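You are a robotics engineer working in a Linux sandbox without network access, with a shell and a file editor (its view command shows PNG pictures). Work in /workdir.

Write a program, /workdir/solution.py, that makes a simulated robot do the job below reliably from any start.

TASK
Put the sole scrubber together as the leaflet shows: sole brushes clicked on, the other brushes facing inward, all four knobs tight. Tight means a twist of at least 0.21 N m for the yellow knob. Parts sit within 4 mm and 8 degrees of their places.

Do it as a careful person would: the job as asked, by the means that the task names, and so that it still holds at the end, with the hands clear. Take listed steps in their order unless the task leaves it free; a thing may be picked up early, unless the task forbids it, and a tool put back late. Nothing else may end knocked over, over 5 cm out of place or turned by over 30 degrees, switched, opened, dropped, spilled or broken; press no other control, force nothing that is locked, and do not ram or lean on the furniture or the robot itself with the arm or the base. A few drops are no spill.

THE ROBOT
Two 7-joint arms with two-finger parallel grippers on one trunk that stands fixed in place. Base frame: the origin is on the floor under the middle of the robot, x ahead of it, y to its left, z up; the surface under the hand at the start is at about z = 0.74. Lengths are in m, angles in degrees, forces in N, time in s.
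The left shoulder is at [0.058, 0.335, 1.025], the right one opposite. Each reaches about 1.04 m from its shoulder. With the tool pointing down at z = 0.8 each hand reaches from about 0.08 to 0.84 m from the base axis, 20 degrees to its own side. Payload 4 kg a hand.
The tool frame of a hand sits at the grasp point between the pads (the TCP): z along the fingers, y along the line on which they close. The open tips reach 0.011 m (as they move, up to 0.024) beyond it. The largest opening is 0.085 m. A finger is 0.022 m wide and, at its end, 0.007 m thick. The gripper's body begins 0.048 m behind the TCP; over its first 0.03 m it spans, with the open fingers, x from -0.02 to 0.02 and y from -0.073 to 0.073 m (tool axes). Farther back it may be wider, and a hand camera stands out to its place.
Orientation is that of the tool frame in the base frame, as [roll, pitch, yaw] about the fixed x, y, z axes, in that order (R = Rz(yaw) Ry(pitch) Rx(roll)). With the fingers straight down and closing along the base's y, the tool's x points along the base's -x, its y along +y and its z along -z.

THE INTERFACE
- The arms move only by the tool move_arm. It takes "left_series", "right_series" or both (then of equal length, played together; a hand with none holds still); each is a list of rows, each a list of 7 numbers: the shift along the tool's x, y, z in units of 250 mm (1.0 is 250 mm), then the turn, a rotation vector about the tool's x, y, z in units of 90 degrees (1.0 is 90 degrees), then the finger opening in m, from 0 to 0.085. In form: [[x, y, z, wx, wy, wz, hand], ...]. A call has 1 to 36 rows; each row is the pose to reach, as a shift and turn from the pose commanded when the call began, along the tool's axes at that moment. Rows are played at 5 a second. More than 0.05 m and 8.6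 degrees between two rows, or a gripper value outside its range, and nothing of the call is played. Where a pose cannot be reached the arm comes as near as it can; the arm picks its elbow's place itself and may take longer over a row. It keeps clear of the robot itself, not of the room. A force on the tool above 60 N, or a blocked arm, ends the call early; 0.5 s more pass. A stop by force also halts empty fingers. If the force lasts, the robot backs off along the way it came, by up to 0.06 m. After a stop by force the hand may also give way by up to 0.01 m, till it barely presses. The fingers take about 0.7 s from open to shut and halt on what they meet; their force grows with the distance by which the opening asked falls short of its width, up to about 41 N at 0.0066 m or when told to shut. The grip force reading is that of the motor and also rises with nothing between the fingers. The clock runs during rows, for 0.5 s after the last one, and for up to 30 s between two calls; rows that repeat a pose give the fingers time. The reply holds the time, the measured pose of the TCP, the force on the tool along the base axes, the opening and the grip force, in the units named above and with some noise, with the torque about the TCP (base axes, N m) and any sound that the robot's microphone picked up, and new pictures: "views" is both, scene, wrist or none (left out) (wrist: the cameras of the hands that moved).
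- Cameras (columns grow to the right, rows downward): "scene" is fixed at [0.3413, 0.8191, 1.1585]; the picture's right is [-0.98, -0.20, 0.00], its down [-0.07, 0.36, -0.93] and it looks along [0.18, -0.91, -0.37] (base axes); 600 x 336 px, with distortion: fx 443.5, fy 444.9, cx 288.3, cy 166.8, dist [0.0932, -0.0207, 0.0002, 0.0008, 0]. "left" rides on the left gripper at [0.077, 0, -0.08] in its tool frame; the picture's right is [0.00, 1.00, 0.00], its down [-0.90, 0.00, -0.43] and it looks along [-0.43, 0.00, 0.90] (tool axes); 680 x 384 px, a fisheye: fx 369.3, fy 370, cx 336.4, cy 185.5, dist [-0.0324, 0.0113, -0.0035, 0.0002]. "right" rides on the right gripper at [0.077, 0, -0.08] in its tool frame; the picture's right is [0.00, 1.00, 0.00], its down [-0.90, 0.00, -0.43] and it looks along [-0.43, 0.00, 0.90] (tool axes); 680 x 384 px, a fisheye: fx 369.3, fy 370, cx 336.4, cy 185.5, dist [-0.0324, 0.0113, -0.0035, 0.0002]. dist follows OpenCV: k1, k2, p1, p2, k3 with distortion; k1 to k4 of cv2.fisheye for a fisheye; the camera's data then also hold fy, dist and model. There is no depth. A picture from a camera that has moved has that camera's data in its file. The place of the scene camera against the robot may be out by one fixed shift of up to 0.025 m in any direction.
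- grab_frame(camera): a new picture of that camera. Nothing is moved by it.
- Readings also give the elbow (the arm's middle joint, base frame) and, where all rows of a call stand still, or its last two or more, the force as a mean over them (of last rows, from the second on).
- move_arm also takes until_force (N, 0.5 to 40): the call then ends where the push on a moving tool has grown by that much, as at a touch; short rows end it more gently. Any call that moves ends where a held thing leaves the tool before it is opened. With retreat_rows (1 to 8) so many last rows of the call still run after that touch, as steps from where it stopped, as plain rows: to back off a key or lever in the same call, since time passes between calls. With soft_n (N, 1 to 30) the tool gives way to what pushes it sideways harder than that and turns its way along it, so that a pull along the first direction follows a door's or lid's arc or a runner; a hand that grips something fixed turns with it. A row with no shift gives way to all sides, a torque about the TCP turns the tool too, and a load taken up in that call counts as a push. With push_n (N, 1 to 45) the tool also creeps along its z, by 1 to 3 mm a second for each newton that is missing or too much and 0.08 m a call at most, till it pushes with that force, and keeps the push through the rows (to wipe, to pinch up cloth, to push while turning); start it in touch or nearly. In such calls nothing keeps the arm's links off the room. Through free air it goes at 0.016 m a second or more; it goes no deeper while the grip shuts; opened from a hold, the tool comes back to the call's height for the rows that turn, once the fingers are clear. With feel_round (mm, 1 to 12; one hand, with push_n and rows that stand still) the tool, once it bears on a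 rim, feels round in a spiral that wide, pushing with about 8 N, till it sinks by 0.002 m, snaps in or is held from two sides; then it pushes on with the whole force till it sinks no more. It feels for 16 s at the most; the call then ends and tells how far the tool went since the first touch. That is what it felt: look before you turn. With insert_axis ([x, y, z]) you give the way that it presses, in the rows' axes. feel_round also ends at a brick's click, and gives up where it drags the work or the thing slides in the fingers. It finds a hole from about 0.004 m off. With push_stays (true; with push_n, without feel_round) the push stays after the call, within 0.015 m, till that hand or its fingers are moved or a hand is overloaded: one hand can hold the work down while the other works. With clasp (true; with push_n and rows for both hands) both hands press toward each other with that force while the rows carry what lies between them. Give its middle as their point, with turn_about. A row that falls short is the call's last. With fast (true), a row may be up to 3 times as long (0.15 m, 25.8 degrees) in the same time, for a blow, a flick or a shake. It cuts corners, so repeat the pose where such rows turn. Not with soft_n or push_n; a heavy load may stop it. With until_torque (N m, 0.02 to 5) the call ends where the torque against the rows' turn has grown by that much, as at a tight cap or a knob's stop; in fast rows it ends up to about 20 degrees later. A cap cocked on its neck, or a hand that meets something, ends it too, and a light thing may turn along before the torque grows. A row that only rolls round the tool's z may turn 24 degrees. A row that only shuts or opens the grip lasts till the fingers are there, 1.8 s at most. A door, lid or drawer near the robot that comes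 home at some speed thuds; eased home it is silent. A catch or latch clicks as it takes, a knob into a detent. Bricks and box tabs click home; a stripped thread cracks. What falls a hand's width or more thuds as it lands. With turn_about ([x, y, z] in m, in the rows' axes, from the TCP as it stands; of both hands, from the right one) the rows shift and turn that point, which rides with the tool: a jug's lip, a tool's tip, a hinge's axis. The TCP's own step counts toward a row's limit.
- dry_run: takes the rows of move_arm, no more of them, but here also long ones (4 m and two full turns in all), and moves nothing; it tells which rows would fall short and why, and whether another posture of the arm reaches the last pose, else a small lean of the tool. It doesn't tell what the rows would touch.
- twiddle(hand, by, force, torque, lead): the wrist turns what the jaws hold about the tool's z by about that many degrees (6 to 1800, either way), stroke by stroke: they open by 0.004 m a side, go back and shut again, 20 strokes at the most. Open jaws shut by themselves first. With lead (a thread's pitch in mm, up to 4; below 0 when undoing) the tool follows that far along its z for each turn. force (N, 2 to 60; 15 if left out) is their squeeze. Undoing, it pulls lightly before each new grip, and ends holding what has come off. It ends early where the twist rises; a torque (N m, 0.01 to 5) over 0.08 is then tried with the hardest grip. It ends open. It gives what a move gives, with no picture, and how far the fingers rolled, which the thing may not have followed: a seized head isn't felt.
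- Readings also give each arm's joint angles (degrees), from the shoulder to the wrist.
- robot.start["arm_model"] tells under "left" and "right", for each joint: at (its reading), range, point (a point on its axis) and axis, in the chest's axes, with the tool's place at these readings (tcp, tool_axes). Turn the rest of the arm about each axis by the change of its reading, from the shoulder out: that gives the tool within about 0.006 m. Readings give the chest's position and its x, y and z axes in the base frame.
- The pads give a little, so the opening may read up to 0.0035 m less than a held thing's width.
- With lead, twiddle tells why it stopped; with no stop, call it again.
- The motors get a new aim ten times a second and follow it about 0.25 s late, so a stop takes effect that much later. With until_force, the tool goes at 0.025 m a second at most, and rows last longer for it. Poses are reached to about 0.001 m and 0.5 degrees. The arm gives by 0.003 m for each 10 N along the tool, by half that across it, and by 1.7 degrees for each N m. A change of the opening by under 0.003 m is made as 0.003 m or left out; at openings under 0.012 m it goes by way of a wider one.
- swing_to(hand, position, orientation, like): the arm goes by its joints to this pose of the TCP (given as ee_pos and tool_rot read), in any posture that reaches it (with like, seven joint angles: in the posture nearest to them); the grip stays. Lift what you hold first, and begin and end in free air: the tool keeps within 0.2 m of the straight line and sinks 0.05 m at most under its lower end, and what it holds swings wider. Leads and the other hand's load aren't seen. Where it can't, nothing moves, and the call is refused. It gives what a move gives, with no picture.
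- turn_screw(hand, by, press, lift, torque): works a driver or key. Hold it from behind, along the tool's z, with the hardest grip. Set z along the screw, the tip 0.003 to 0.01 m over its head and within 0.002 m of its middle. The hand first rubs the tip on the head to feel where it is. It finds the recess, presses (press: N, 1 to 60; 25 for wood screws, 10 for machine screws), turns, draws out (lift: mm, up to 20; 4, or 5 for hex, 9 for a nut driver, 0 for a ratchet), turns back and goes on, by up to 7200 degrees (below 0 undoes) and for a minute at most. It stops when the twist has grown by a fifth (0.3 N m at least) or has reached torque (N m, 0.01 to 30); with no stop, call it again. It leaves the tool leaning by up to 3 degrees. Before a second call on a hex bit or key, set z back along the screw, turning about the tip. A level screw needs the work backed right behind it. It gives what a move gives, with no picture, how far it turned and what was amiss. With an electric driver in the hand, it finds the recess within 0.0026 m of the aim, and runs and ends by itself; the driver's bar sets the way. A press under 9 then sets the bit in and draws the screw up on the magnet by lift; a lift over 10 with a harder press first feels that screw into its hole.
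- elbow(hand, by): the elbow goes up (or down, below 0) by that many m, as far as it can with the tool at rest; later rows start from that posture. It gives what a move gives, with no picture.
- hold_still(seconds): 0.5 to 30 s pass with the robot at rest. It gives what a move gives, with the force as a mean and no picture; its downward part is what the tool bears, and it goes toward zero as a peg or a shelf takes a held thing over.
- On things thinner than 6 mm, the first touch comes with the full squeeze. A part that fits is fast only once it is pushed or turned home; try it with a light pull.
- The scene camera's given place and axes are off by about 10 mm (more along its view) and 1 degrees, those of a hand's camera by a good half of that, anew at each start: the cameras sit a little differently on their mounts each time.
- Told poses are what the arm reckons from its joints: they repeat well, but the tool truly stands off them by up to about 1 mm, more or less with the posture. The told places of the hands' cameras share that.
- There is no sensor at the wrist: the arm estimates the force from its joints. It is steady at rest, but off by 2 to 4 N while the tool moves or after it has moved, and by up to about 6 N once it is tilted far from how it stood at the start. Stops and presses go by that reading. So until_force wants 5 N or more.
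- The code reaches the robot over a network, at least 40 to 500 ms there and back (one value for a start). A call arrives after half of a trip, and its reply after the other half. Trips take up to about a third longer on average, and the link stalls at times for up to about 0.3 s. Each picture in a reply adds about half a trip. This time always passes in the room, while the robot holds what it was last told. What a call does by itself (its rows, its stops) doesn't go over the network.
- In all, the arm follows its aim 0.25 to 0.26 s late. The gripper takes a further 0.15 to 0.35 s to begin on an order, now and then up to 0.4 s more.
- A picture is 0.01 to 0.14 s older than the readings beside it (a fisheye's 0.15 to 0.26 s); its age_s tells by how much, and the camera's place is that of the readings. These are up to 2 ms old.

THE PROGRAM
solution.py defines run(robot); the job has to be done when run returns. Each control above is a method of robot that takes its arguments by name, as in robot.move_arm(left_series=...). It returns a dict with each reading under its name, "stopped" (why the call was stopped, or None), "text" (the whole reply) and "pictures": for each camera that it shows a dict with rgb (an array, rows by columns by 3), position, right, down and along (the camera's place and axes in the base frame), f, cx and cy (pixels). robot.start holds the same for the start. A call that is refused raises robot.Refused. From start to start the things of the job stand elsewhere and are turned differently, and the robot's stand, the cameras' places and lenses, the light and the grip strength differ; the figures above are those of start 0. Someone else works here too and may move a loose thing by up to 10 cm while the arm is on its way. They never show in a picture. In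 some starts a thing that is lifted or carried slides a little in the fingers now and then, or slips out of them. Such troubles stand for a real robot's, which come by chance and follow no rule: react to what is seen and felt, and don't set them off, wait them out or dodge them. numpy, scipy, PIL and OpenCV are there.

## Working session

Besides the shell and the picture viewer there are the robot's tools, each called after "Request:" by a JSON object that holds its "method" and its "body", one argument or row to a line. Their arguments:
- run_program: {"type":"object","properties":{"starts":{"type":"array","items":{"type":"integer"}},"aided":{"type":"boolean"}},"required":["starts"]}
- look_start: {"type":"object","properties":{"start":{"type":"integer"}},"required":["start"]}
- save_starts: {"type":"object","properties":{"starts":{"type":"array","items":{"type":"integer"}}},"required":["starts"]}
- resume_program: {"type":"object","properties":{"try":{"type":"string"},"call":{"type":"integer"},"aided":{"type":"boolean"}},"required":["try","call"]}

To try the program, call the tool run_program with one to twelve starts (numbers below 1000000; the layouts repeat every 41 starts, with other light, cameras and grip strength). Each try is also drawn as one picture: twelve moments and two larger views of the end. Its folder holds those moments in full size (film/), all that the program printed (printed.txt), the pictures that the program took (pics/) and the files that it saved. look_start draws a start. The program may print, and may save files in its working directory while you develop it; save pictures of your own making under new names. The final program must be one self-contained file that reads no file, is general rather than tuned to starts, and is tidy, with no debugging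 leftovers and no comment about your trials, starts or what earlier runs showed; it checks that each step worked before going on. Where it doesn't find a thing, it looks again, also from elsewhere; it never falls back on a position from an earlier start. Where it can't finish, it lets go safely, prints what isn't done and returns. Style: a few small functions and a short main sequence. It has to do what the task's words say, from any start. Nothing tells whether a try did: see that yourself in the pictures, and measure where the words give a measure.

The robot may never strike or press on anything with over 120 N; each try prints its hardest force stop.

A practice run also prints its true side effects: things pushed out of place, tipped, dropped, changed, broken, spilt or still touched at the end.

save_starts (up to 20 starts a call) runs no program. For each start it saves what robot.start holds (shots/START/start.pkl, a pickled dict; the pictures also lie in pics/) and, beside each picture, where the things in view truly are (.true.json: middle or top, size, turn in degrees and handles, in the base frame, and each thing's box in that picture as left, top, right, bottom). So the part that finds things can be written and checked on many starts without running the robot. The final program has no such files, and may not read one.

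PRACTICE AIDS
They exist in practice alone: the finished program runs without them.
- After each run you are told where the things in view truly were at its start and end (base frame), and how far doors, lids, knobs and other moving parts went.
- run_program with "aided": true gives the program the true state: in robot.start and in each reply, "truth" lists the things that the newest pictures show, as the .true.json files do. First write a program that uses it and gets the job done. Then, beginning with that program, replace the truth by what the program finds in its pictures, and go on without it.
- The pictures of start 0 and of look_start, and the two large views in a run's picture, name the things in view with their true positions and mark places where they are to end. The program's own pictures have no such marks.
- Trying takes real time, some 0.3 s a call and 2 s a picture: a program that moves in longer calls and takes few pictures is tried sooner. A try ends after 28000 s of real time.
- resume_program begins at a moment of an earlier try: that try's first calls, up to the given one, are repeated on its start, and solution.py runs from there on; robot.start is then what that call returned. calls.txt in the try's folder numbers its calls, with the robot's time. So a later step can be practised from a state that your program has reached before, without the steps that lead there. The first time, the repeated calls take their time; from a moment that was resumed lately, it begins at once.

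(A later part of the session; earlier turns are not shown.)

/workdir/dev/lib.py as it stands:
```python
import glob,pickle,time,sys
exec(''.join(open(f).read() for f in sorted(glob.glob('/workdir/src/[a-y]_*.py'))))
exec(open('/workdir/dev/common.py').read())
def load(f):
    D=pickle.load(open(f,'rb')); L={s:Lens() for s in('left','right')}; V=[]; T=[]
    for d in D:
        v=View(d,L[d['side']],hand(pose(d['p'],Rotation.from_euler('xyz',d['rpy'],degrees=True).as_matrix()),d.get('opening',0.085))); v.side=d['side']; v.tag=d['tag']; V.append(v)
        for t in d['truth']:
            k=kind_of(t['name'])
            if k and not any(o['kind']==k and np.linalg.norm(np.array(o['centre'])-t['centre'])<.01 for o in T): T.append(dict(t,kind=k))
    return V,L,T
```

View /workdir/dev/a.png

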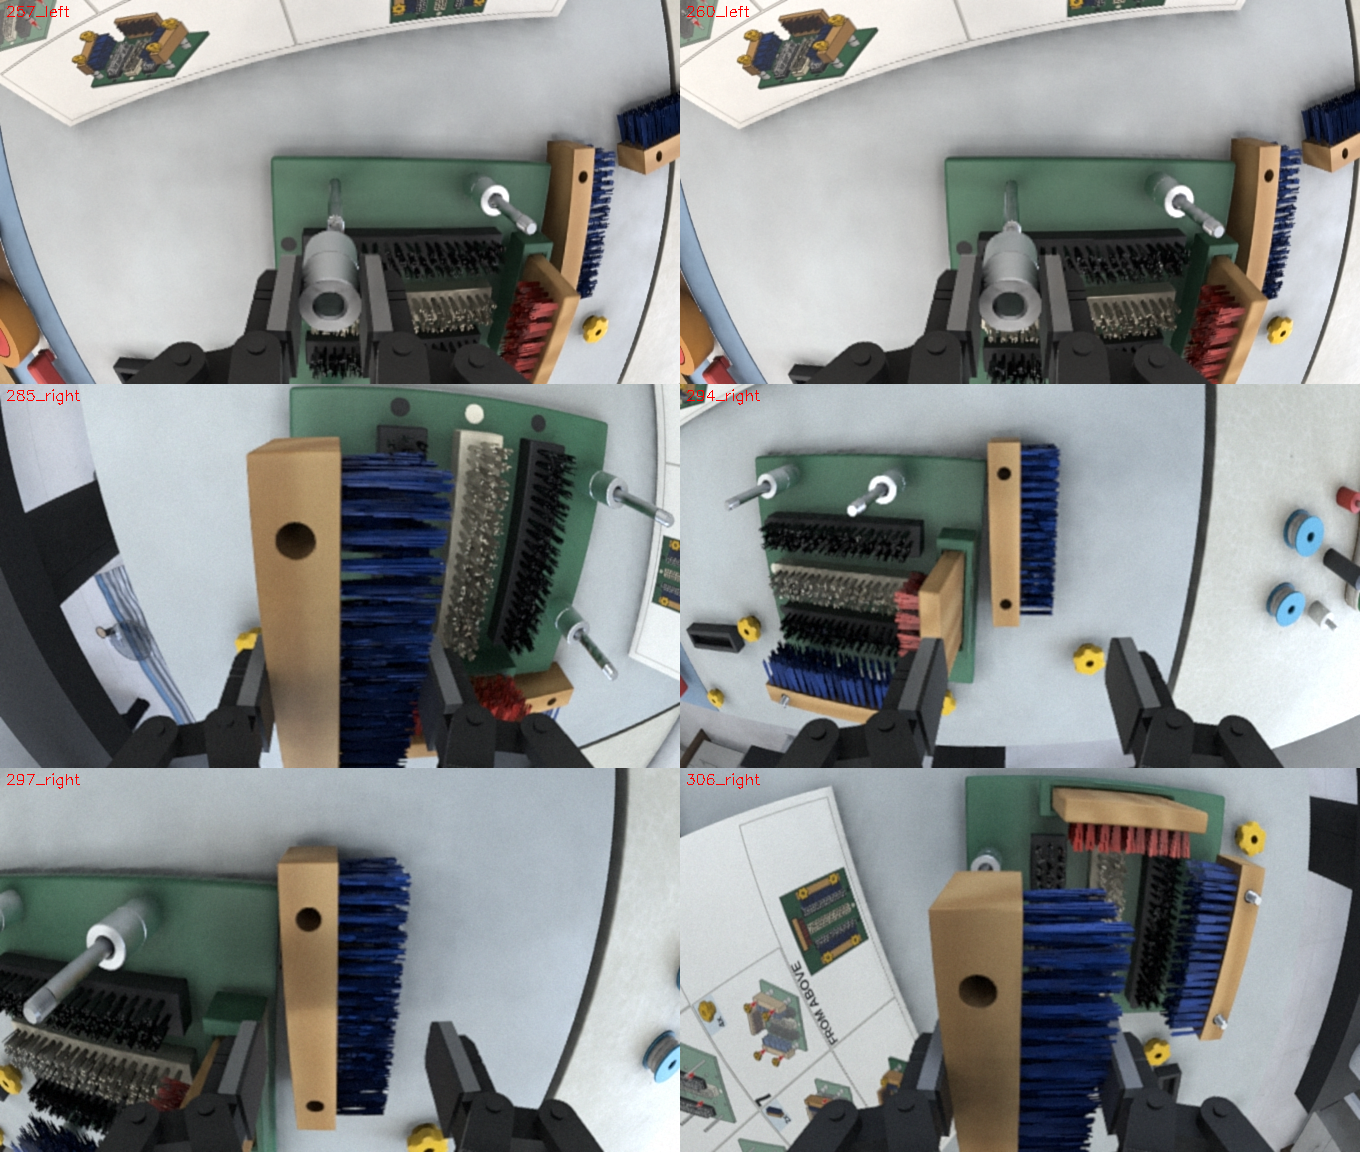

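```bash
cd /workdir && cat src/e_plan.py src/f_bench.py | cut -c1-200 | head -330
```

```text
# ---------------------------------------------------------------- planning

Way = namedtuple('Way', 'cost arm grip frame')      # an arm has a grip on a part that is at a frame
Route = namedtuple('Route', 'cost pick put')


def cheapest(choices):
    return min((choice for choice in choices if choice and choice[0] < np.inf), key=lambda choice: choice[0], default=None)


def without(things, *parts):
    return [thing for thing in things if thing not in parts]


def points_near(place, things):
    """Points on the things that a hand at that place could meet."""
    points = np.vstack([np.zeros((0, 3))] + [thing.skin for thing in things])
    return points[(norm(points - place, axis=1) < 0.22) & (points[:, 2] > TABLE + 0.002)]


def crowding(tool, opening, points):
    """A cost that grows as a hand that comes to a pose nears the points, and is infinite if it meets them or the table."""
    gripper = hand(tool, opening)
    if gripper.corners[:, 2].min() < TABLE:
        return np.inf
    room = min(gripper.distance(points), 0.02)
    if room > 0.0005 and tilt(tool) < 175:
        room = min(room, hand(backed(tool, 0.055), opening).distance(points))
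    return 0.008 / (room + 0.004) if room > 0.0005 else np.inf


def ways(arms, part, grips, things):
    """The easiest way for each arm and grip to hold a part among the things, and to lift it clear."""
    points, frames = points_near(part.middle, without(things, part)), twins(part.kind, part.frame)
    rise = UP * (HOVER - part.corners[:, 2].min())
    for grip, arm in product(grips, arms):
        tools = [(frame @ grip.frame, frame) for frame in frames if tilt(frame @ grip.frame) > STEEPEST]
        strains = [(arm.strain(shifted(tool, rise)), tool, frame) for tool, frame in tools]
        best = Way(np.inf, arm, grip, None)
        for strain, tool, frame in sorted(strains, key=lambda entry: entry[0]):
            if grip.cost + strain + 0.5 < best.cost and arm.strain(tool) < np.inf:
                cost = grip.cost + strain + crowding(tool, grip.opening, points) + arm.doubt(tool)
                best = cheapest([best, Way(cost, arm, grip, frame)]) or best
        if best.cost < np.inf:
            yield best


def seat_ways(arms, seat, base, things):
    """The ways to put a part into its seat; a knob has to be held from straight above."""
    grips = [grip for grip in pinches(seat.kind, 0) if seat.kind != KNOB or tilt(grip.frame) > 179]
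    return ways(arms, Part(seat.kind, base.frame @ seat.frame), grips, things)


def pick_ways(arms, part, things):
    return ways(arms, part, grips_on(part), things)


def same_hand(picks, puts):
    """The cheapest route by one arm with one grip."""
    return cheapest(Route(pick.cost + put.cost, pick, put) for pick, put in product(picks, puts)
                    if pick.arm is put.arm and pick.grip is put.grip)


def meeting(giver, given, taker, taken):
    """The cost and the pose of a part in mid-air where one arm can take it from the other by these grips."""
    first, second = given[:3, 2], taken[:3, 2]
    across, below = unit(first - second), unit(first + second)
    choices = []
    for yaw, lean, x in product((0, 20, -20), (0, 20, 40), (0.5, 0.56)):
        turn = rot(UP, yaw) @ rot(Y, -lean) @ np.c_[-Y * giver.sign, -UP, X * giver.sign]
        frame = pose((x, 0, 0.99), turn @ np.c_[across, below, np.cross(across, below)].T)
        cost = giver.strain(frame @ given) + taker.strain(frame @ taken) + taker.strain(backed(frame @ taken, 0.13))
        choices.append((cost, frame))
    return cheapest(choices) or (np.inf, None)


def two_hands(picks, puts):
    """The cheapest route with a pick by one arm and a put by the other, with room for both hands on the part."""
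    best = Route(np.inf, None, None)
    for pick, put in sorted(product(picks, puts), key=lambda pair: pair[0].cost + pair[1].cost):
        given, taken, cost = pick.grip, put.grip, pick.cost + put.cost
        if pick.arm is not put.arm and cost + 2 < best.cost and -0.9 < given.frame[:3, 2] @ taken.frame[:3, 2] < 0.6:
            room = hand(taken.frame, taken.opening).distance(hand(given.frame, given.opening).skin)
            if room > 0.006:
                cost += 0.02 / room + meeting(pick.arm, given.frame, put.arm, taken.frame)[0]
                best = cheapest([best, Route(cost, pick, put)]) or best
    return cheapest([best])


def route(picks, puts):
    """The cheapest route by one hand or, for a brush that has toppled, by two."""
    return same_hand(picks, puts) or two_hands([pick for pick in picks if pick.grip.use == 'pass'], puts)


def overhang(part, area):
    """How far a part stands out of the patch between two corners."""
    return np.abs(part.corners[:, :2] - np.clip(part.corners[:, :2], *area)).max()


def free_places(area, kind, turn, things, margin):
    """Parts of a kind on bare spots between two corners of the bench, those before the robot's middle first."""
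    for spot in sorted(plane(*area, 0.02, TABLE).reshape(-1, 3), key=lambda spot: norm(spot[:2] - (0.5, 0))):
        points = points_near(spot, things)
        if norm(points[:, :2] - spot[:2], axis=1).min(initial=1) > margin + 0.012:
            for yaw in range(0, PERIOD.get(kind, 360) if turn is UPRIGHT else 360, 30):
                part = resting(kind, rot(UP, yaw) @ turn, spot)
                if overhang(part, area) < 0.015 and part.distance(points) > margin:
                    yield part


def handy(arms, part, things, puts):
    """Whether a part can be mounted from where it lies or, if it is a small one that has toppled, be stood up."""
    picks = list(pick_ways(arms, part, things))
    if part.kind in (KNOB, SLEEVE) and toppled(part):
        return any(tilt(pick.grip.frame) > STEEPEST for pick in picks)
    return bool(route(picks, puts))


def removal(bench, kind, picks, base, shunned=()):
    """A bare place and a route to it by one of the picks; it keeps clear of the scrubber with its base at that pose."""
    seats, things = [seat for seat in bench.unfilled if seat.kind == kind], [*bench.things, base, *shunned]
    finished = things + [Part(seat.kind, base.frame @ seat.frame) for seat in bench.unfilled]
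    earlier = [base] + [Part(seat.kind, base.frame @ seat.frame) for seat in takewhile(lambda seat: seat.kind != kind, LEAFLET)]
    puts = [way for seat in seats for way in seat_ways(bench.arms, seat, base, earlier)]
    for choosy, rest, margin in product((True, False), RESTS[kind], (0.04, 0.022, 0.012)):
        frames = twins(kind, pose(turn=rest.turn))
        fitting = [pick for pick in picks if any(tilt(frame @ pick.grip.frame) > STEEPEST for frame in frames)][:8]
        for place in islice(free_places(bench.area, kind, rest.turn, finished, margin), 150 if fitting else 0):
            best = cheapest(same_hand([pick], ways([pick.arm], place, [pick.grip], things)) for pick in fitting)
            if best and (not choosy or handy(bench.arms, place, finished, puts)):
                return place, best
    return None, None


def within_reach(arms, base):
    """Whether the arms can get at the seats that are hardest to reach, with the base at that pose."""
    return all(any(seat_ways(arms, seat, base, [])) for seat in reversed(LEAFLET) if seat.kind in (KNOB, TOE))


def ahead_of(base, shift, things):
    """The things that the base would come too near if it were shifted so."""
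    moved = Part(BASE, shifted(base.frame, shift))
    return [thing for thing in things if moved.distance(thing.skin) < min(0.012, base.distance(thing.skin) - 0.002)]


def base_shift(bench):
    """A shift of the base that brings all its seats well within reach, short and with little in its way."""
    def bother(shift):
        weights = [{KNOB: 0.03, SLEEVE: 0.03}.get(part.kind, 0.08) for part in ahead_of(bench.base, shift, bench.loose)]
        return norm(shift * (1, 1.5, 1)) + sum(weights)

    shifts = [np.array([x, y, 0]) / 100 for x in range(-12, 0) for y in range(-6, 7)]
    for shift in sorted(shifts, key=bother):
        if not ahead_of(bench.base, shift, bench.holders):
            if within_reach(bench.arms, Part(BASE, shifted(bench.base.frame, shift + X * 0.008))):
                return shift
    raise Trouble('the base cannot be brought within reach')


def choose(bench):
    """A route, part and seat for the leaflet's next step, out of the pairing of parts and seats that is cheapest in all."""
    kind, things = bench.unfilled[0].kind, bench.things
    picks = {part: list(pick_ways(bench.arms, part, things)) for part in bench.loose if part.kind == kind}
    require(picks, f'a {kind} is not in sight')
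    puts = [(seat, list(seat_ways(bench.arms, seat, bench.base, things))) for seat in bench.unfilled if seat.kind == kind]
    table = [[(route(found, fitting), part, seat) for seat, fitting in puts] for part, found in picks.items()]
    pairings = [[row[column] for row, column in zip(table, order) if row[column][0]]
                for order in permutations(range(len(puts)), len(picks))]
    best = min(pairings, key=lambda pairing: (-len(pairing), sum(choice[0].cost for choice in pairing)))
    return min(best, key=lambda choice: choice[0].cost, default=None)


def in_the_way(bench, part, seat):
    """Another part that lies in the seat, or that could no longer be gripped with the seat filled."""
    things, filled = without(bench.things, part), bench.seated(seat)
    for other in without(bench.loose, part):
        room = filled.distance(other.skin)
        if room < 0.15 and any(pick_ways(bench.arms, other, things)):
            if room < 0.003 or not any(pick_ways(bench.arms, other, things + [filled])):
                return other


def neighbours(bench, part):
    """The loose parts next to a part; a toe brush that stands is best left alone."""
    others = [other for other in without(bench.loose, part) if other.kind != TOE or toppled(other)]
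    return sorted(others, key=lambda other: part.distance(other.skin))[:3]


def first_to_move(bench, parts):
    """One of these parts that can be gripped or, if all are hemmed in, the first of the neighbours that have to go."""
    for count, part in product((0, 1, 2), parts):
        for gone in permutations(neighbours(bench, part), count):
            order = [*gone, part]
            if all(any(pick_ways(bench.arms, thing, without(bench.things, *order[:turn]))) for turn, thing in enumerate(order)):
                return order[0]


def slides(bench, part):
    """The shifts by which a part could slide over the bench without running into anything."""
    points = points_near(part.middle, without(bench.things, part))
    room, edge = min(part.distance(points), 0.004) - 0.001, max(overhang(part, bench.area), 0.015)
    for bearing in range(0, 360, 30):
        for length in (0.008, 0.016, 0.024, 0.032, 0.045, 0.06):
            moved = Part(part.kind, shifted(part.frame, rot(UP, bearing) @ X * length))
            if moved.distance(points) < room or overhang(moved, bench.area) > edge:
                break
            yield moved


def slide_ways(bench, part, moved):
    """The ways for the shut fingertips to stay on top of a part while it slides: their cost, arm and first pose."""
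    points, shift = points_near(part.middle, without(bench.things, part)), moved.middle - part.middle
    top = [*part.middle[:2], part.corners[:, 2].max()]
    for yaw, pitch, arm in product(range(0, 360, 45), (0, 20, 40), bench.arms):
        first = backed(pose(top, down(yaw, pitch)), finger_reach(0))
        cost = arm.strain(shifted(first, UP * 0.1)) + arm.strain(shifted(first, shift)) + pitch / 10
        if cost < np.inf:
            yield cost + crowding(shifted(first, UP * 0.003), 0, points) + crowding(shifted(first, shift), 0, points), arm, first


def best_slide(bench, parts):
    """The slide of one of these parts, or of its neighbour, that lets the fingers at one of them best."""
    choices = []
    for slid in {*parts, *(other for part in parts for other in neighbours(bench, part)[:1])}:
        for moved in slides(bench, slid):
            things, wanted = without(bench.things, slid) + [moved], [moved if part is slid else part for part in parts]
            after = cheapest(pick for part in wanted for pick in pick_ways(bench.arms, part, things))
            choices += [(after.cost, slid, moved)] if after else []
    for _, slid, moved in sorted(choices, key=lambda choice: choice[0]):
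        way = cheapest(slide_ways(bench, slid, moved))
        if way:
            return slid, moved.middle - slid.middle, *way[1:]
    raise Trouble(f'the {parts[0].kind} cannot be gripped where it is')


# ---------------------------------------------------------------- the bench

# Where the left hand takes its pictures of the bench (x, y, z, yaw, pitch); the right hand mirrors it.
OVERVIEWS = [(0.47, 0.25, 1.06, 0, 25), (0.66, 0.25, 1.06, 0, 25), (0.62, 0.04, 1.0, -90, 20), (0.56, 0, 1.02, 75, 10)]
CLOSE_UPS = [(0.42, 0.08, 0.97, 0, 25), (0.44, 0.36, 0.97, 0, 25), (0.66, 0.38, 0.97, 0, 25), (0.64, 0.1, 0.97, 0, 25)]


class Bench:
    """The arms, and what is known of the things before them."""

    def __init__(self, robot):
        mishaps = []
        self.arms = [Arm(robot, side, mishaps) for side in ('left', 'right')]
        self.base = self.area = None      # area: two corners of the patch on which the parts lay
        self.holders, self.loose, self.filled = [], [], []
        self.begun = None      # the seat to which a part was brought without the step being finished

    @property
    def unfilled(self):
        return [seat for seat in LEAFLET if not any(seat is other for other in self.filled)]

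    @property
    def things(self):
        return [self.base, *self.holders, *self.loose, *map(self.seated, self.filled)]

    def missing(self, kind):
        return sum(seat.kind == kind for seat in self.unfilled) - sum(part.kind == kind for part in self.loose)

    def seated(self, seat):
        return Part(seat.kind, self.base.frame @ seat.frame)

    def other(self, arm):
        return self.arms[arm is self.arms[0]]

    def send(self, arm, tool):
        """Takes one arm high above a pose, with the other out of its way."""
        self.other(arm).park()
        arm.travel(tool)

    def look_from(self, arm, tool):
        self.send(arm, tool)
        return arm.look()

    def check(self, part, views, reaches=(14, 9, 5, 3)):
        """Fits a part to new views, in which it has to be about where it was thought to be."""
        others = self.things + [arm.part for arm in self.arms if arm.part]
        require(correct(part, views, others, reaches) or toppled(part), f'the {part.kind} is not where it was')


def survey(bench, stations):
    for arm in bench.arms:
        arm.spread(WIDEST)
    return [bench.look_from(arm, pose((x, y * arm.sign, z), down(yaw * arm.sign, pitch)))
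            for arm in bench.arms for x, y, z, yaw, pitch in stations]


def locate_base(bench, views):
    rough = next(sightings(BASE, RESTS[BASE][0], views, WHOLE_BENCH), None)
    require(rough, 'the base is not in sight')
    if bench.area is None:
        for arm in bench.arms:
            bench.base = calibrate(arm.lens, [view for view in views if view.lens is arm.lens], rough)
    else:
        quarters = [rough.frame @ pose(turn=rot(UP, turn)) for turn in (0, 90, 180, 270)]
        turn = min(quarters, key=lambda frame: turn_between(frame, bench.base.frame))
        trials = [Part(BASE, frame) for frame in (bench.base.frame, turn)]
        for bench.base in trials:
            fit([bench.base], views, bench.things, (24, 14, 9, 5, 3))
        bench.base = max(trials, key=lambda base: base.match)
    require(bench.base.match > 0.45, 'the base is not in full sight')


def locate_parts(bench, views, thorough):
    """Finds the parts that are still loose and tells whether all are there; only a thorough search minds every rest."""
    bench.loose = []
    locate_base(bench, views)
    plate = bench.base.corners[:, :2]
    raised = [Patch(floor, plate.min(0) - 0.03, plate.max(0) + 0.03) for floor in FLOORS[1:]]
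    for kind in (SIDE, TOE, KNOB, BLACK, CREAM, SLEEVE):
        rests = RESTS[kind] if thorough or kind == TOE else RESTS[kind][:1]
        bench.loose += find(kind, bench.missing(kind), views, bench.things, rests, [WHOLE_BENCH, *raised * thorough])
    if not bench.holders:
        standing = [Part(HOLDER, shifted(part.frame, UP * (TABLE - part.frame[2, 3])))
                    for part in bench.loose if part.kind == TOE and tilt(part.frame) < 12]
        bench.holders = standing or find(HOLDER, 1, views, bench.things, RESTS[HOLDER], [WHOLE_BENCH])
    return len(bench.loose) == len(bench.unfilled)


def refine(bench, views):
    """Sharpens the lenses on the parts with clean edges, and then all poses."""
    crisp = [bench.base] + [part for part in bench.loose if part.kind in (KNOB, SLEEVE, SIDE) and tilt(part.frame) < 1]
    for arm in bench.arms if bench.area is None else []:
        fit(crisp, [view for view in views if view.lens is arm.lens], bench.things, (4, 3), arm.lens)
    fit([bench.base, *bench.loose], views, bench.things, (4, 3))
```

```bash
cd /workdir && cat src/e_plan.py src/f_bench.py | cut -c1-200 | tail -n +331; cat make.sh; cat dev/dev*.py 2>/dev/null | head -150; ls dev
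```

```text
def study_toe_brush(bench, views):
    """A toe brush that lies on its bristles hides them from above, so it is looked at from both sides."""
    for toe in [part for part in bench.loose if part.kind == TOE and tilt(part.frame) > 12]:
        for arm in bench.arms:
            turns = [rot(UP, arm.sign * bearing) for bearing in (90, 70, 110, 50, 130)]
            tools = [pose(toe.middle + turn @ (0.24, 0, 0.2), turn @ down(0, -20)) for turn in turns]
            views = views + [bench.look_from(arm, tool) for tool in [tool for tool in tools if arm.strain(tool) < 0.7][:1]]
        bench.loose.remove(toe)
        patches = [Patch(floor, toe.middle - 0.1, toe.middle + 0.1) for floor in FLOORS[FLOORS < toe.middle[2] - 0.012]]
        bench.loose += find(TOE, 1, views, bench.things, RESTS[TOE], patches) or [toe]


def take_stock(bench):
    """Looks the bench over; from nearer as well if a part is missing, or if it is not the first time."""
    views = survey(bench, OVERVIEWS)
    if bench.area is not None or not locate_parts(bench, views, thorough=False):
        views += survey(bench, CLOSE_UPS)
        locate_parts(bench, views, thorough=True)
    refine(bench, views)
    study_toe_brush(bench, views)
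    if bench.area is None:
        middles = np.array([thing.middle[:2] for thing in bench.things])
        bench.area = np.maximum(middles.min(0), (0, -0.36)), np.minimum(middles.max(0) + (0.03, 0.02), (0.73, 0.36))


#!/bin/bash
# make.sh [dev]  -> solution.py
cd /workdir
cat src/[a-y]_*.py > solution.py
if [ -n "$1" ]; then cat dev/common.py dev/debug.py >> solution.py; echo "$2" >> solution.py; fi
python3 -m py_compile solution.py && wc -l solution.py
a.png
arm.py
b.png
ba.py
ba2.py
base.py
c.png
cam.py
cl.sh
collect.py
common.py
crops.py
debug.py
e_drop.py
e_knob.py
e_side.py
e_side2.py
e_swing.py
ev.sh
ih.py
kn.py
kn2.py
lg.sh
lib.py
mont.py
obs.pkl
off.py
off_r0.npy
ov.py
pic.py
plan_sheet.py
res.sh
s0.txt
s1.txt
s2.txt
s_l0.png
s_r0.png
s_r1.png
s_s0.png
sheet.py
sim.py
src_v1
src_v2a
src_v2b
src_v3
src_v4
src_v5
st.py
sum.sh
t1.py
t10.py
t11.py
t12.py
t13.py
t14.py
t15.py
t16.py
t17.py
t18.py
t19.py
t2.py
t20.py
t3.py
t4.py
t5.py
t6.py
t7.py
t8.py
t9.py
truth.py
w.sh
x.sh
zoom.py
```

```bash
cd /workdir && awk '$2>1000 && $2<1750' runs/048_start36/calls.txt | awk '{printf "%s:%s:%s ", $1,$2,substr($4,1,5)}'; echo; sed -n 400,402p runs/048_start36/calls.txt
```

```text
403:1000.2:grab_ 404:1001.4:move_ 405:1005.3:move_ 406:1011.8:move_ 407:1013.0:move_ 408:1014.3:move_ 409:1016.3:move_ 410:1016.5:grab_ 411:1018.9:move_ 412:1021.2:swing 413:1021.4:grab_ 414:1023.0:move_ 415:1024.5:move_ 416:1024.6:grab_ 417:1025.9:move_ 418:1028.9:move_ 419:1030.4:move_ 420:1032.4:move_ 421:1036.7:move_ 422:1039.8:swing 423:1039.9:grab_ 424:1043.7:swing 425:1047.6:move_ 426:1048.6:move_ 427:1050.3:move_ 428:1053.7:move_ 429:1054.9:move_ 430:1056.3:move_ 431:1058.0:move_ 432:1059.6:move_ 433:1061.0:move_ 434:1064.9:swing 435:1070.0:swing 436:1070.2:grab_ 437:1071.9:move_ 438:1073.3:move_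 439:1073.5:grab_ 440:1074.7:move_ 441:1077.8:move_ 442:1079.0:move_ 443:1081.1:move_ 444:1082.5:move_ 445:1087.3:swing 446:1089.9:move_ 447:1093.0:swing 448:1093.2:grab_ 449:1097.0:swing 450:1101.0:move_ 451:1102.1:move_ 452:1103.7:move_ 453:1106.9:move_ 454:1108.1:move_ 455:1109.8:move_ 456:1111.4:move_ 457:1112.7:move_ 458:1114.1:move_ 459:1115.1:swing 460:1116.5:move_ 461:1120.6:swing 462:1120.7:grab_ 463:1123.1:swing 464:1123.3:grab_ 465:1128.7:swing 466:1128.8:grab_ 467:1139.2:swing 468:1139.4:grab_ 469:1146.0:swing 470:1149.0:swing 471:1149.1:grab_ 472:1151.5:swing 473:1151.7:grab_ 474:1157.0:swing 475:1157.2:grab_ 476:1167.6:swing 477:1167.7:grab_ 478:1174.4:swing 479:1178.6:swing 480:1178.7:grab_ 481:1183.8:swing 482:1183.9:grab_ 483:1186.6:swing 484:1186.8:grab_ 485:1190.1:swing 486:1190.2:grab_ 487:1193.7:swing 488:1198.0:swing 489:1198.1:grab_ 490:1203.2:swing 491:1203.3:grab_ 492:1206.0:swing 493:1206.1:grab_ 494:1209.5:swing 495:1209.6:grab_ 496:1237.5:move_ 497:1240.8:swing 498:1246.0:swing 499:1246.1:grab_ 500:1247.8:move_ 501:1249.2:move_ 502:1249.4:grab_ 503:1250.7:move_ 504:1253.7:move_ 505:1255.0:move_ 506:1257.0:move_ 507:1258.5:move_ 508:1263.2:swing 509:1265.8:move_ 510:1269.0:swing 511:1269.1:grab_ 512:1272.9:swing 513:1277.0:move_ 514:1278.0:move_ 515:1279.7:move_ 516:1282.9:move_ 517:1284.3:move_ 518:1285.8:move_ 519:1287.4:move_ 520:1288.8:move_ 521:1290.3:move_ 522:1294.3:swing 523:1294.5:grab_ 524:1296.9:swing 525:1297.1:grab_ 526:1302.5:swing 527:1302.6:grab_ 528:1313.0:swing 529:1313.2:grab_ 530:1319.8:swing 531:1322.5:swing 532:1322.7:grab_ 533:1325.1:swing 534:1325.2:grab_ 535:1330.6:swing 536:1330.7:grab_ 537:1341.1:swing 538:1341.3:grab_ 539:1347.9:swing 540:1352.2:swing 541:1352.3:grab_ 542:1357.4:swing 543:1357.6:grab_ 544:1360.2:swing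 545:1360.4:grab_ 546:1363.7:swing 547:1363.9:grab_ 548:1367.4:swing 549:1371.6:swing 550:1371.8:grab_ 551:1376.8:swing 552:1376.9:grab_ 553:1379.6:swing 554:1379.8:grab_ 555:1383.0:swing 556:1383.2:grab_ 557:1409.2:move_ 558:1412.5:swing 559:1417.7:swing 560:1417.8:grab_ 561:1419.5:move_ 562:1421.0:move_ 563:1421.1:grab_ 564:1422.4:move_ 565:1425.3:move_ 566:1426.5:move_ 567:1428.6:move_ 568:1430.1:move_ 569:1435.0:swing 570:1437.6:move_ 571:1440.7:swing 572:1440.8:grab_ 573:1444.7:swing 574:1448.5:move_ 575:1449.6:move_ 576:1451.2:move_ 577:1454.6:move_ 578:1455.8:move_ 579:1457.3:move_ 580:1459.0:move_ 581:1460.3:move_ 582:1461.7:move_ 583:1465.8:swing 584:1465.9:grab_ 585:1468.3:swing 586:1468.5:grab_ 587:1473.8:swing 588:1474.0:grab_ 589:1484.5:swing 590:1484.6:grab_ 591:1491.2:swing 592:1493.9:swing 593:1494.1:grab_ 594:1496.5:swing 595:1496.6:grab_ 596:1502.0:swing 597:1502.2:grab_ 598:1512.7:swing 599:1512.8:grab_ 600:1519.5:swing 601:1523.7:swing 602:1523.8:grab_ 603:1528.9:swing 604:1529.0:grab_ 605:1531.9:swing 606:1532.0:grab_ 607:1535.3:swing 608:1535.5:grab_ 609:1539.0:swing 610:1543.2:swing 611:1543.4:grab_ 612:1548.4:swing 613:1548.6:grab_ 614:1551.3:swing 615:1551.4:grab_ 616:1554.7:swing 617:1555.0:grab_ 618:1584.6:move_ 619:1587.9:swing 620:1593.1:swing 621:1593.2:grab_ 622:1594.9:move_ 623:1596.3:move_ 624:1596.5:grab_ 625:1597.7:move_ 626:1600.8:move_ 627:1602.0:move_ 628:1604.0:move_ 629:1605.5:move_ 630:1610.3:swing 631:1612.9:move_ 632:1616.0:swing 633:1616.1:grab_ 634:1620.1:swing 635:1624.2:move_ 636:1625.2:move_ 637:1626.9:move_ 638:1630.1:move_ 639:1631.3:move_ 640:1633.0:move_ 641:1634.6:move_ 642:1635.9:move_ 643:1637.3:move_ 644:1641.3:swing 645:1641.5:grab_ 646:1643.9:swing 647:1644.0:grab_ 648:1649.4:swing 649:1649.6:grab_ 650:1660.0:swing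 651:1660.1:grab_ 652:1666.8:swing 653:1669.5:swing 654:1669.6:grab_ 655:1672.0:swing 656:1672.2:grab_ 657:1677.5:swing 658:1677.7:grab_ 659:1688.3:swing 660:1688.5:grab_ 661:1695.1:swing 662:1699.4:swing 663:1699.5:grab_ 664:1704.6:swing 665:1704.7:grab_ 666:1707.4:swing 667:1707.5:grab_ 668:1710.8:swing 669:1711.0:grab_ 670:1714.5:swing 671:1718.9:swing 672:1719.0:grab_ 673:1724.1:swing 674:1724.2:grab_ 675:1726.9:swing 676:1727.1:grab_ 677:1730.4:swing 678:1730.5:grab_ 
400 997.4 s grab_frame
401 999.0 s move_arm
402 1000.0 s move_arm
```

```bash
cd /workdir && cat dev/debug.py | head -120; ls runs/048_start36/film; cat dev/sim.py | head -80
```

```text
# ---- dev only
import pickle, time, traceback
LOG=[None]; TRUTH=[[]]; NOW=[0]; STOP=[None]; QUICK=[False]; PICS=[]; B=[None]
T0=time.time()
def log(*a):
    if a[0] in('STOCK','END','take_stock','fill_next_seat'): a=(a[0],'real %.0f cpu %.0f'%(time.time()-T0,time.process_time()),*a[1:])
    if LOG[0] is None: LOG[0]=open('log.txt','w')
    print('%6.0f'%NOW[0],*a,file=LOG[0],flush=True)
class Spy:
    def __init__(s,r): s.r=r; s.start=r.start; s.Refused=r.Refused; s.n=0
    def __getattr__(s,name):
        def f(**k):
            s.n+=1
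            try: r=getattr(s.r,name)(**k)
            except s.Refused as e: log('REFUSED',name,str(e)[:80]); raise
            if r.get('truth'): TRUTH[0]=r['truth']
            NOW[0]=r.get('time_s',NOW[0])
            if name!='grab_frame':
                side=k.get('hand') or ('left' if 'left_series' in k else 'right')
                extra=[l[:160] for l in r['text'].split('\n') if not l.startswith(('stop','time_s','left_','right_','chest','left joints','right joints'))]
                opts={a:b for a,b in k.items() if a in('until_force','push_n','feel_round','by')}
                log('   #%d'%s.n,name[:5],side[0],opts or '',np.round(r[side+'_ee_pos'],4).tolist(),[round(a) for a in r[side+'_tool_rot']],'w',r[side+'_grip_width'],'F',[round(a) for a in r[side+'_contact_force']],'J',[round(a) for a in r[side+'_joint angles']][2::2],(r['stopped'] or '')[:110],extra or '')
            else:
                PICS.append(dict(r['pictures'][k['camera']],side=k['camera'],truth=r.get('truth'),n=s.n))
                log('   #%d look %s pic%d'%(s.n,k['camera'][0],len(PICS)-1))
            return r
        return f
def wrap(name,after=None):
    g=globals()[name]
    def f(*a,**k):
        log(name,*[getattr(x,'kind',None) or getattr(x,'side','') for x in a if hasattr(x,'kind') or hasattr(x,'side')])
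        r=g(*a,**k)
        if after: after(*a)
        if STOP[0] and STOP[0](name,B[0]): raise KeyboardInterrupt
        return r
    globals()[name]=f
def alltruth():
    T=[]
    for p in PICS[::-1][:8]:
        for t in p['truth'] or []:
            if kind_of(t['name']) and not any(o['name']==t['name'] and np.linalg.norm(np.array(o['centre'])-t['centre'])<.012 for o in T): T.append(t)
    return T
wrap('take_stock',lambda b:log('STOCK',*['\n        %s %s %s'%(p.kind,p.middle.round(3),err(p,alltruth())) for p in [b.base]+b.holders+b.loose],*['\n        ODD %s %s yaw %s tilt %s'%(t['name'],t['centre'],t['yaw'],t['tilt']) for t in alltruth() if t['tilt']>8]))
_cih=check_in_hand
def check_in_hand(b,arm,v):
    h=arm.hold; n=err(arm.part,TRUTH[0]); _cih(b,arm,v)
    log('INHAND before',n,'TAKEN' if arm.hold is not h else '')
for n in 'slide show pick straddle hand_over put_down relocate drag_base click_on slide_on mount fill_next_seat free_hands finish_step'.split(): wrap(n)
_tighten=tighten
def tighten(arm,h):
    if not QUICK[0]: n=_tighten(arm,h); log('TIGHT',n); return n
    arm.part=None; arm.heard=''; arm.call('twiddle',hand=arm.side,by=60,force=15,torque=.45,lead=1.25); arm.opening=arm.width; require('thud' not in arm.heard,'a knob came off its post'); return 6
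_correct=correct
def correct(part,*a,**k):
    before=part.frame.copy(); r=_correct(part,*a,**k)
    log('CHECK',part.kind,'moved %.1f'%(gap(before,part.frame)*1000),err(part,TRUTH[0]),'' if r else 'AGAINST'); return r
_fit=fit
def fit(parts,views,others=(),reaches=(10,7,4,3),lens=None,freedom=ON_TABLE):
    f=parts[0].corners; _fit(parts,views,others,reaches,lens,freedom)
    if reaches==(20,14,9,5,3): log('SEATED',parts[0].kind,'miss %.1f'%(1000*norm(parts[0].corners-f,axis=1)[4:8].max()),err(parts[0],TRUTH[0]))
_slide_on=slide_on
def slide_on(arm,goal):
    r=_slide_on(arm,goal); log('SLID',arm.part.kind,r,((arm.tool-goal)[:3,3]*1000).round(1),'turn %.1f'%turn_between(arm.tool,goal)); return r
def first(kind):
    L=[s for s in LEAFLET if s.kind==kind]; LEAFLET[:]=L+[s for s in LEAFLET if s.kind!=kind]
_on_post=on_post
def on_post(arm):
    r=_on_post(arm); log('ON_POST' if r else 'OFF_POST'); return r
_look=Arm.look
def look(s):
    v=_look(s); PICS[-1].update(tool=s.tool,width=s.width,offset=s.lens.offset.copy(),white=s.lens.white,things=[(p.kind,p.frame.copy()) for p in B[0].things] if B[0].base else []); return v
Arm.look=look
_init=Bench.__init__
def init(s,r): _init(s,r); B[0]=s
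Bench.__init__=init
_T=Trouble.__init__
def tinit(s,m):
    _T(s,m); log('TROUBLE',m)
Trouble.__init__=tinit
SKIP=[False]
_choose=choose
def choose(b):
    while SKIP[0] and len(b.unfilled)>1 and not any(p.kind==b.unfilled[0].kind for p in b.loose):
        log('SKIP',b.unfilled[0].kind); b.filled.append(b.unfilled[0])
    r=_choose(b)
    if r: log('CHOSE',r[1].kind,r[1].middle.round(3),*['%s p%.0f'%(w.arm.side,180-tilt(w.frame@w.grip.frame)) for w in r[0][1:]],'cost %.1f'%r[0].cost)
    return r
STATES={}; RESUME=[None]; DROP=[]; RNG=np.random.default_rng(1); SPY=[None]
def snap(b,where):
    idx=lambda s:[i for i,o in enumerate(LEAFLET) if o is s][0]
    if b.base is None or any(a.part for a in b.arms): return
    STATES[SPY[0].n]=dict(where=where,filled=[idx(s) for s in b.filled],begun=b.begun and idx(b.begun),base=b.base.frame.tolist(),holders=[p.frame.tolist() for p in b.holders],
        loose=[(p.kind,p.frame.tolist()) for p in b.loose],area=b.area and [a.tolist() for a in b.area],arms=[(a.lens.offset.tolist(),np.array(a.lens.white).tolist(),a.opening,a.parked) for a in b.arms])
    log('STATE',SPY[0].n,where)
_fns=fill_next_seat
def fill_next_seat(b): snap(b,'fill'); return _fns(b)
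_ts=take_stock
def take_stock(b):
    if RESUME[0] and RESUME[0].pop('where',0) in('fill','stocked'): return
    snap(b,'stock'); _ts(b); snap(b,'stocked')
_init2=Bench.__init__
def init2(b,r):
    _init2(b,r); S=RESUME[0]; SPY[0]=r
    RNG.bit_generator.state=np.random.default_rng(int(r.start['left_ee_pos'][0]*1e4)+int(r.start['right_ee_pos'][1]*-1e4)).bit_generator.state
    if S:
        r.n=S['n']; b.filled=[LEAFLET[i] for i in S['filled']]; b.begun=None if S['begun'] is None else LEAFLET[S['begun']]; b.base=Part(BASE,np.array(S['base']))
        b.holders=[Part(HOLDER,np.array(f)) for f in S['holders']]; b.loose=[Part(k,np.array(f)) for k,f in S['loose']]; b.area=S['area'] and tuple(map(np.array,S['area']))
        for a,(o,w,op,pk) in zip(b.arms,S['arms']): a.lens.offset,a.lens.white,a.opening,a.parked=np.array(o),np.float32(w),op,pk
Bench.__init__=init2
_mount=mount
def mount(b,seat,way):
    if seat.kind in DROP:
        DROP.remove(seat.kind); arm=way.arm
        toward=unit((arm.tool[:3,3]-way.frame[:3,3])*(1,1,0)); d=RNG.uniform(0,.07)*(RNG.random()<.7)
        g=shifted(way.frame@inv(arm.hold),toward*d+RNG.normal(size=3)*(.006,.006,0)); b.send(arm,g)
        if RNG.random()<.4: arm.move(arm.above(g,HOVER))
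        arm.part=None; arm.fingers(arm.width+.02); raise Trouble('TESTDROP %s %.0f mm off'%(seat.kind,d*1000))
    return _mount(b,seat,way)
_run=run
00_0s.png
01_101s.png
02_165s.png
03_371s.png
04_601s.png
05_1097s.png
06_1383s.png
07_1899s.png
08_2340s.png
09_3213s.png
10_3776s.png
11_4211s.png
# kinematic check of the planner on true poses.  sim.py [-t kind/rest] starts...
exec(open('/workdir/dev/lib.py').read())
sys.path.insert(0,'dev'); from truth import things as TT
import traceback
class Fake:
    class Refused(Exception): pass
    start={s+k:v for s in('left','right') for k,v in(('_tool_rot',[180,0,0]),('_ee_pos',[.5,0,1]),('_grip_width',.085))}|{'text':''}
O=[]; B=[None]; FREE=[True]
def setpose(a,t):
    a.tool=t; a.parked=False
    if a.part: a.part.frame=t@a.hold
    if norm(a.wrist(t))>a.STRETCH+.004: O.append('[far %.0f]'%((norm(a.wrist(t))-a.STRETCH)*1000))
def follow(a,poses,**k):
    for t in poses:
        setpose(a,t)
        if B[0].base is not None and t[2,3]<.95 and not k:
            pts=points_near(t[:3,3],B[0].things)
            if hand(t,max(a.opening,a.grip.width if a.part else 0)).distance(pts)<-.002 and 'HIT' not in O[-1:]: O.append('HIT')
    if not a.part: a.width=a.opening
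    return ''
def swing(a,t):
    if a.part:
        L=a.line(t,.025); J=np.array([a.joints(p)[3:] for p in L]); i=np.argmin([a.leeway(p) for p in L])
        O.append('SWING:%s %s>%s>%s'%(sh(a.part.kind),*[J[k].round().astype(int).tolist() for k in(0,i,-1)]) if os.environ.get('WHY') else 'SWING:'+sh(a.part.kind))
    setpose(a,t)
Arm.follow=follow; Arm.swing=swing; Arm.look=lambda a:None
def grasp(a,part,grip): a.opening=grip.width-.012; a.width=grip.width; a.part,a.grip,a.hold=part,grip,grip.squaring@inv(a.tool)@part.frame
Arm.grasp=grasp
take_stock=correct=lambda *a:True
def click_on(arm,goal): setpose(arm,goal); return True
slide_on=click_on
def tighten(arm): arm.let_go()
def finish_step(bench,seat,arm):
    arm.let_go(); bench.filled.append(seat); bench.begun=None; arm.rise()
def put_down(bench,arm,base,shunned=()):
    held=Way(0,arm,arm.grip._replace(frame=inv(arm.hold)),None); place,best=removal(bench,arm.part.kind,[held],base,shunned); w=best.put
    O.append('move:%s(t%.0f,p%.0f)'%(sh(place.kind),tilt(place.frame),180-tilt(w.frame@w.grip.frame)))
    goal=w.frame@inv(arm.hold); bench.send(arm,goal); arm.move(arm.above(goal,HOVER)); arm.feel(goal); arm.let_go(.012); arm.move(backed(arm.tool,.03)); arm.rise(); bench.loose.append(place); return place
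show=check_in_hand=lambda *a:None
def wrap(name,f):
    g=globals()[name]
    def h(*a): O.append(f(*a)); return g(*a)
    globals()[name]=h
sh=lambda k:k.split()[0]
wrap('drag_base',lambda b,s:'DRAG%.0f'%(norm(s)*100)); wrap('hand_over',lambda b,g,p:'pass:'+sh(g.part.kind))
def slide(bench,part,d,arm,first):
    O.append('SLIDE:%s(%.0f,p%.0f)'%(sh(part.kind),norm(d)*1000,180-tilt(first))); part.frame=shifted(part.frame,d)
def scenario(s,top):
    P=[true_part(dict(t,kind=kind_of(t['name']))) for t in TT(s) if kind_of(t['name'])]
    b=B[0]=Bench(Fake); b.base=[p for p in P if p.kind==BASE][0]; b.holders=[p for p in P if p.kind==HOLDER]; b.loose=[p for p in P if p.kind not in(BASE,HOLDER)]
    M=np.array([t.middle[:2] for t in b.things]); b.area=np.maximum(M.min(0), (0, -0.36)), np.minimum(M.max(0) + (0.03, 0.02), (0.73, 0.36)); rng=np.random.default_rng(s)
    try:
        bring_base_near(b)
        if top:
            k=[k for k in RESTS if top.split('/')[0] in k][0]; rest=RESTS[k][int(top.split('/')[1])]
            while b.unfilled[0].kind!=k: fill_next_seat(b)
            O.clear(); C=[p for p in b.loose if p.kind==k]; p=C[rng.integers(len(C))]; b.loose.remove(p)
            for i in range(3000):
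                q=resting(k,rot(UP,heading(p.frame)+(rng.normal()*25 if k not in(KNOB,SLEEVE) else rng.uniform(0,360))+180*rng.integers(2))@rest.turn,p.middle+rng.normal(size=3)*.03)
                if 0.0<q.distance(points_near(q.middle,b.things))<TIGHT and q.corners[:,0].min()>b.area[0][0]-.04: break
            b.loose.append(q); O.append(str(q.middle[:2].round(2)))
        while b.unfilled and not (top and not any(x.kind==k for x in b.unfilled)): fill_next_seat(b)
    except Trouble as t: O.append('TROUBLE %s'%t)
    except Exception: O.append(traceback.format_exc()[-160:].replace("\n"," "))
import os; TIGHT=float(os.environ.get('TIGHT',1))
args=sys.argv[1:]; tops=[a for a in args if '/' in a] or [None]; S=[int(a) for a in args if '/' not in a] or range(30)
for top in tops:
  for s in S:
    O.clear(); t0=time.time(); scenario(s,top); print(top or '',s,*O,'%.0fs'%(time.time()-t0),flush=True)
```

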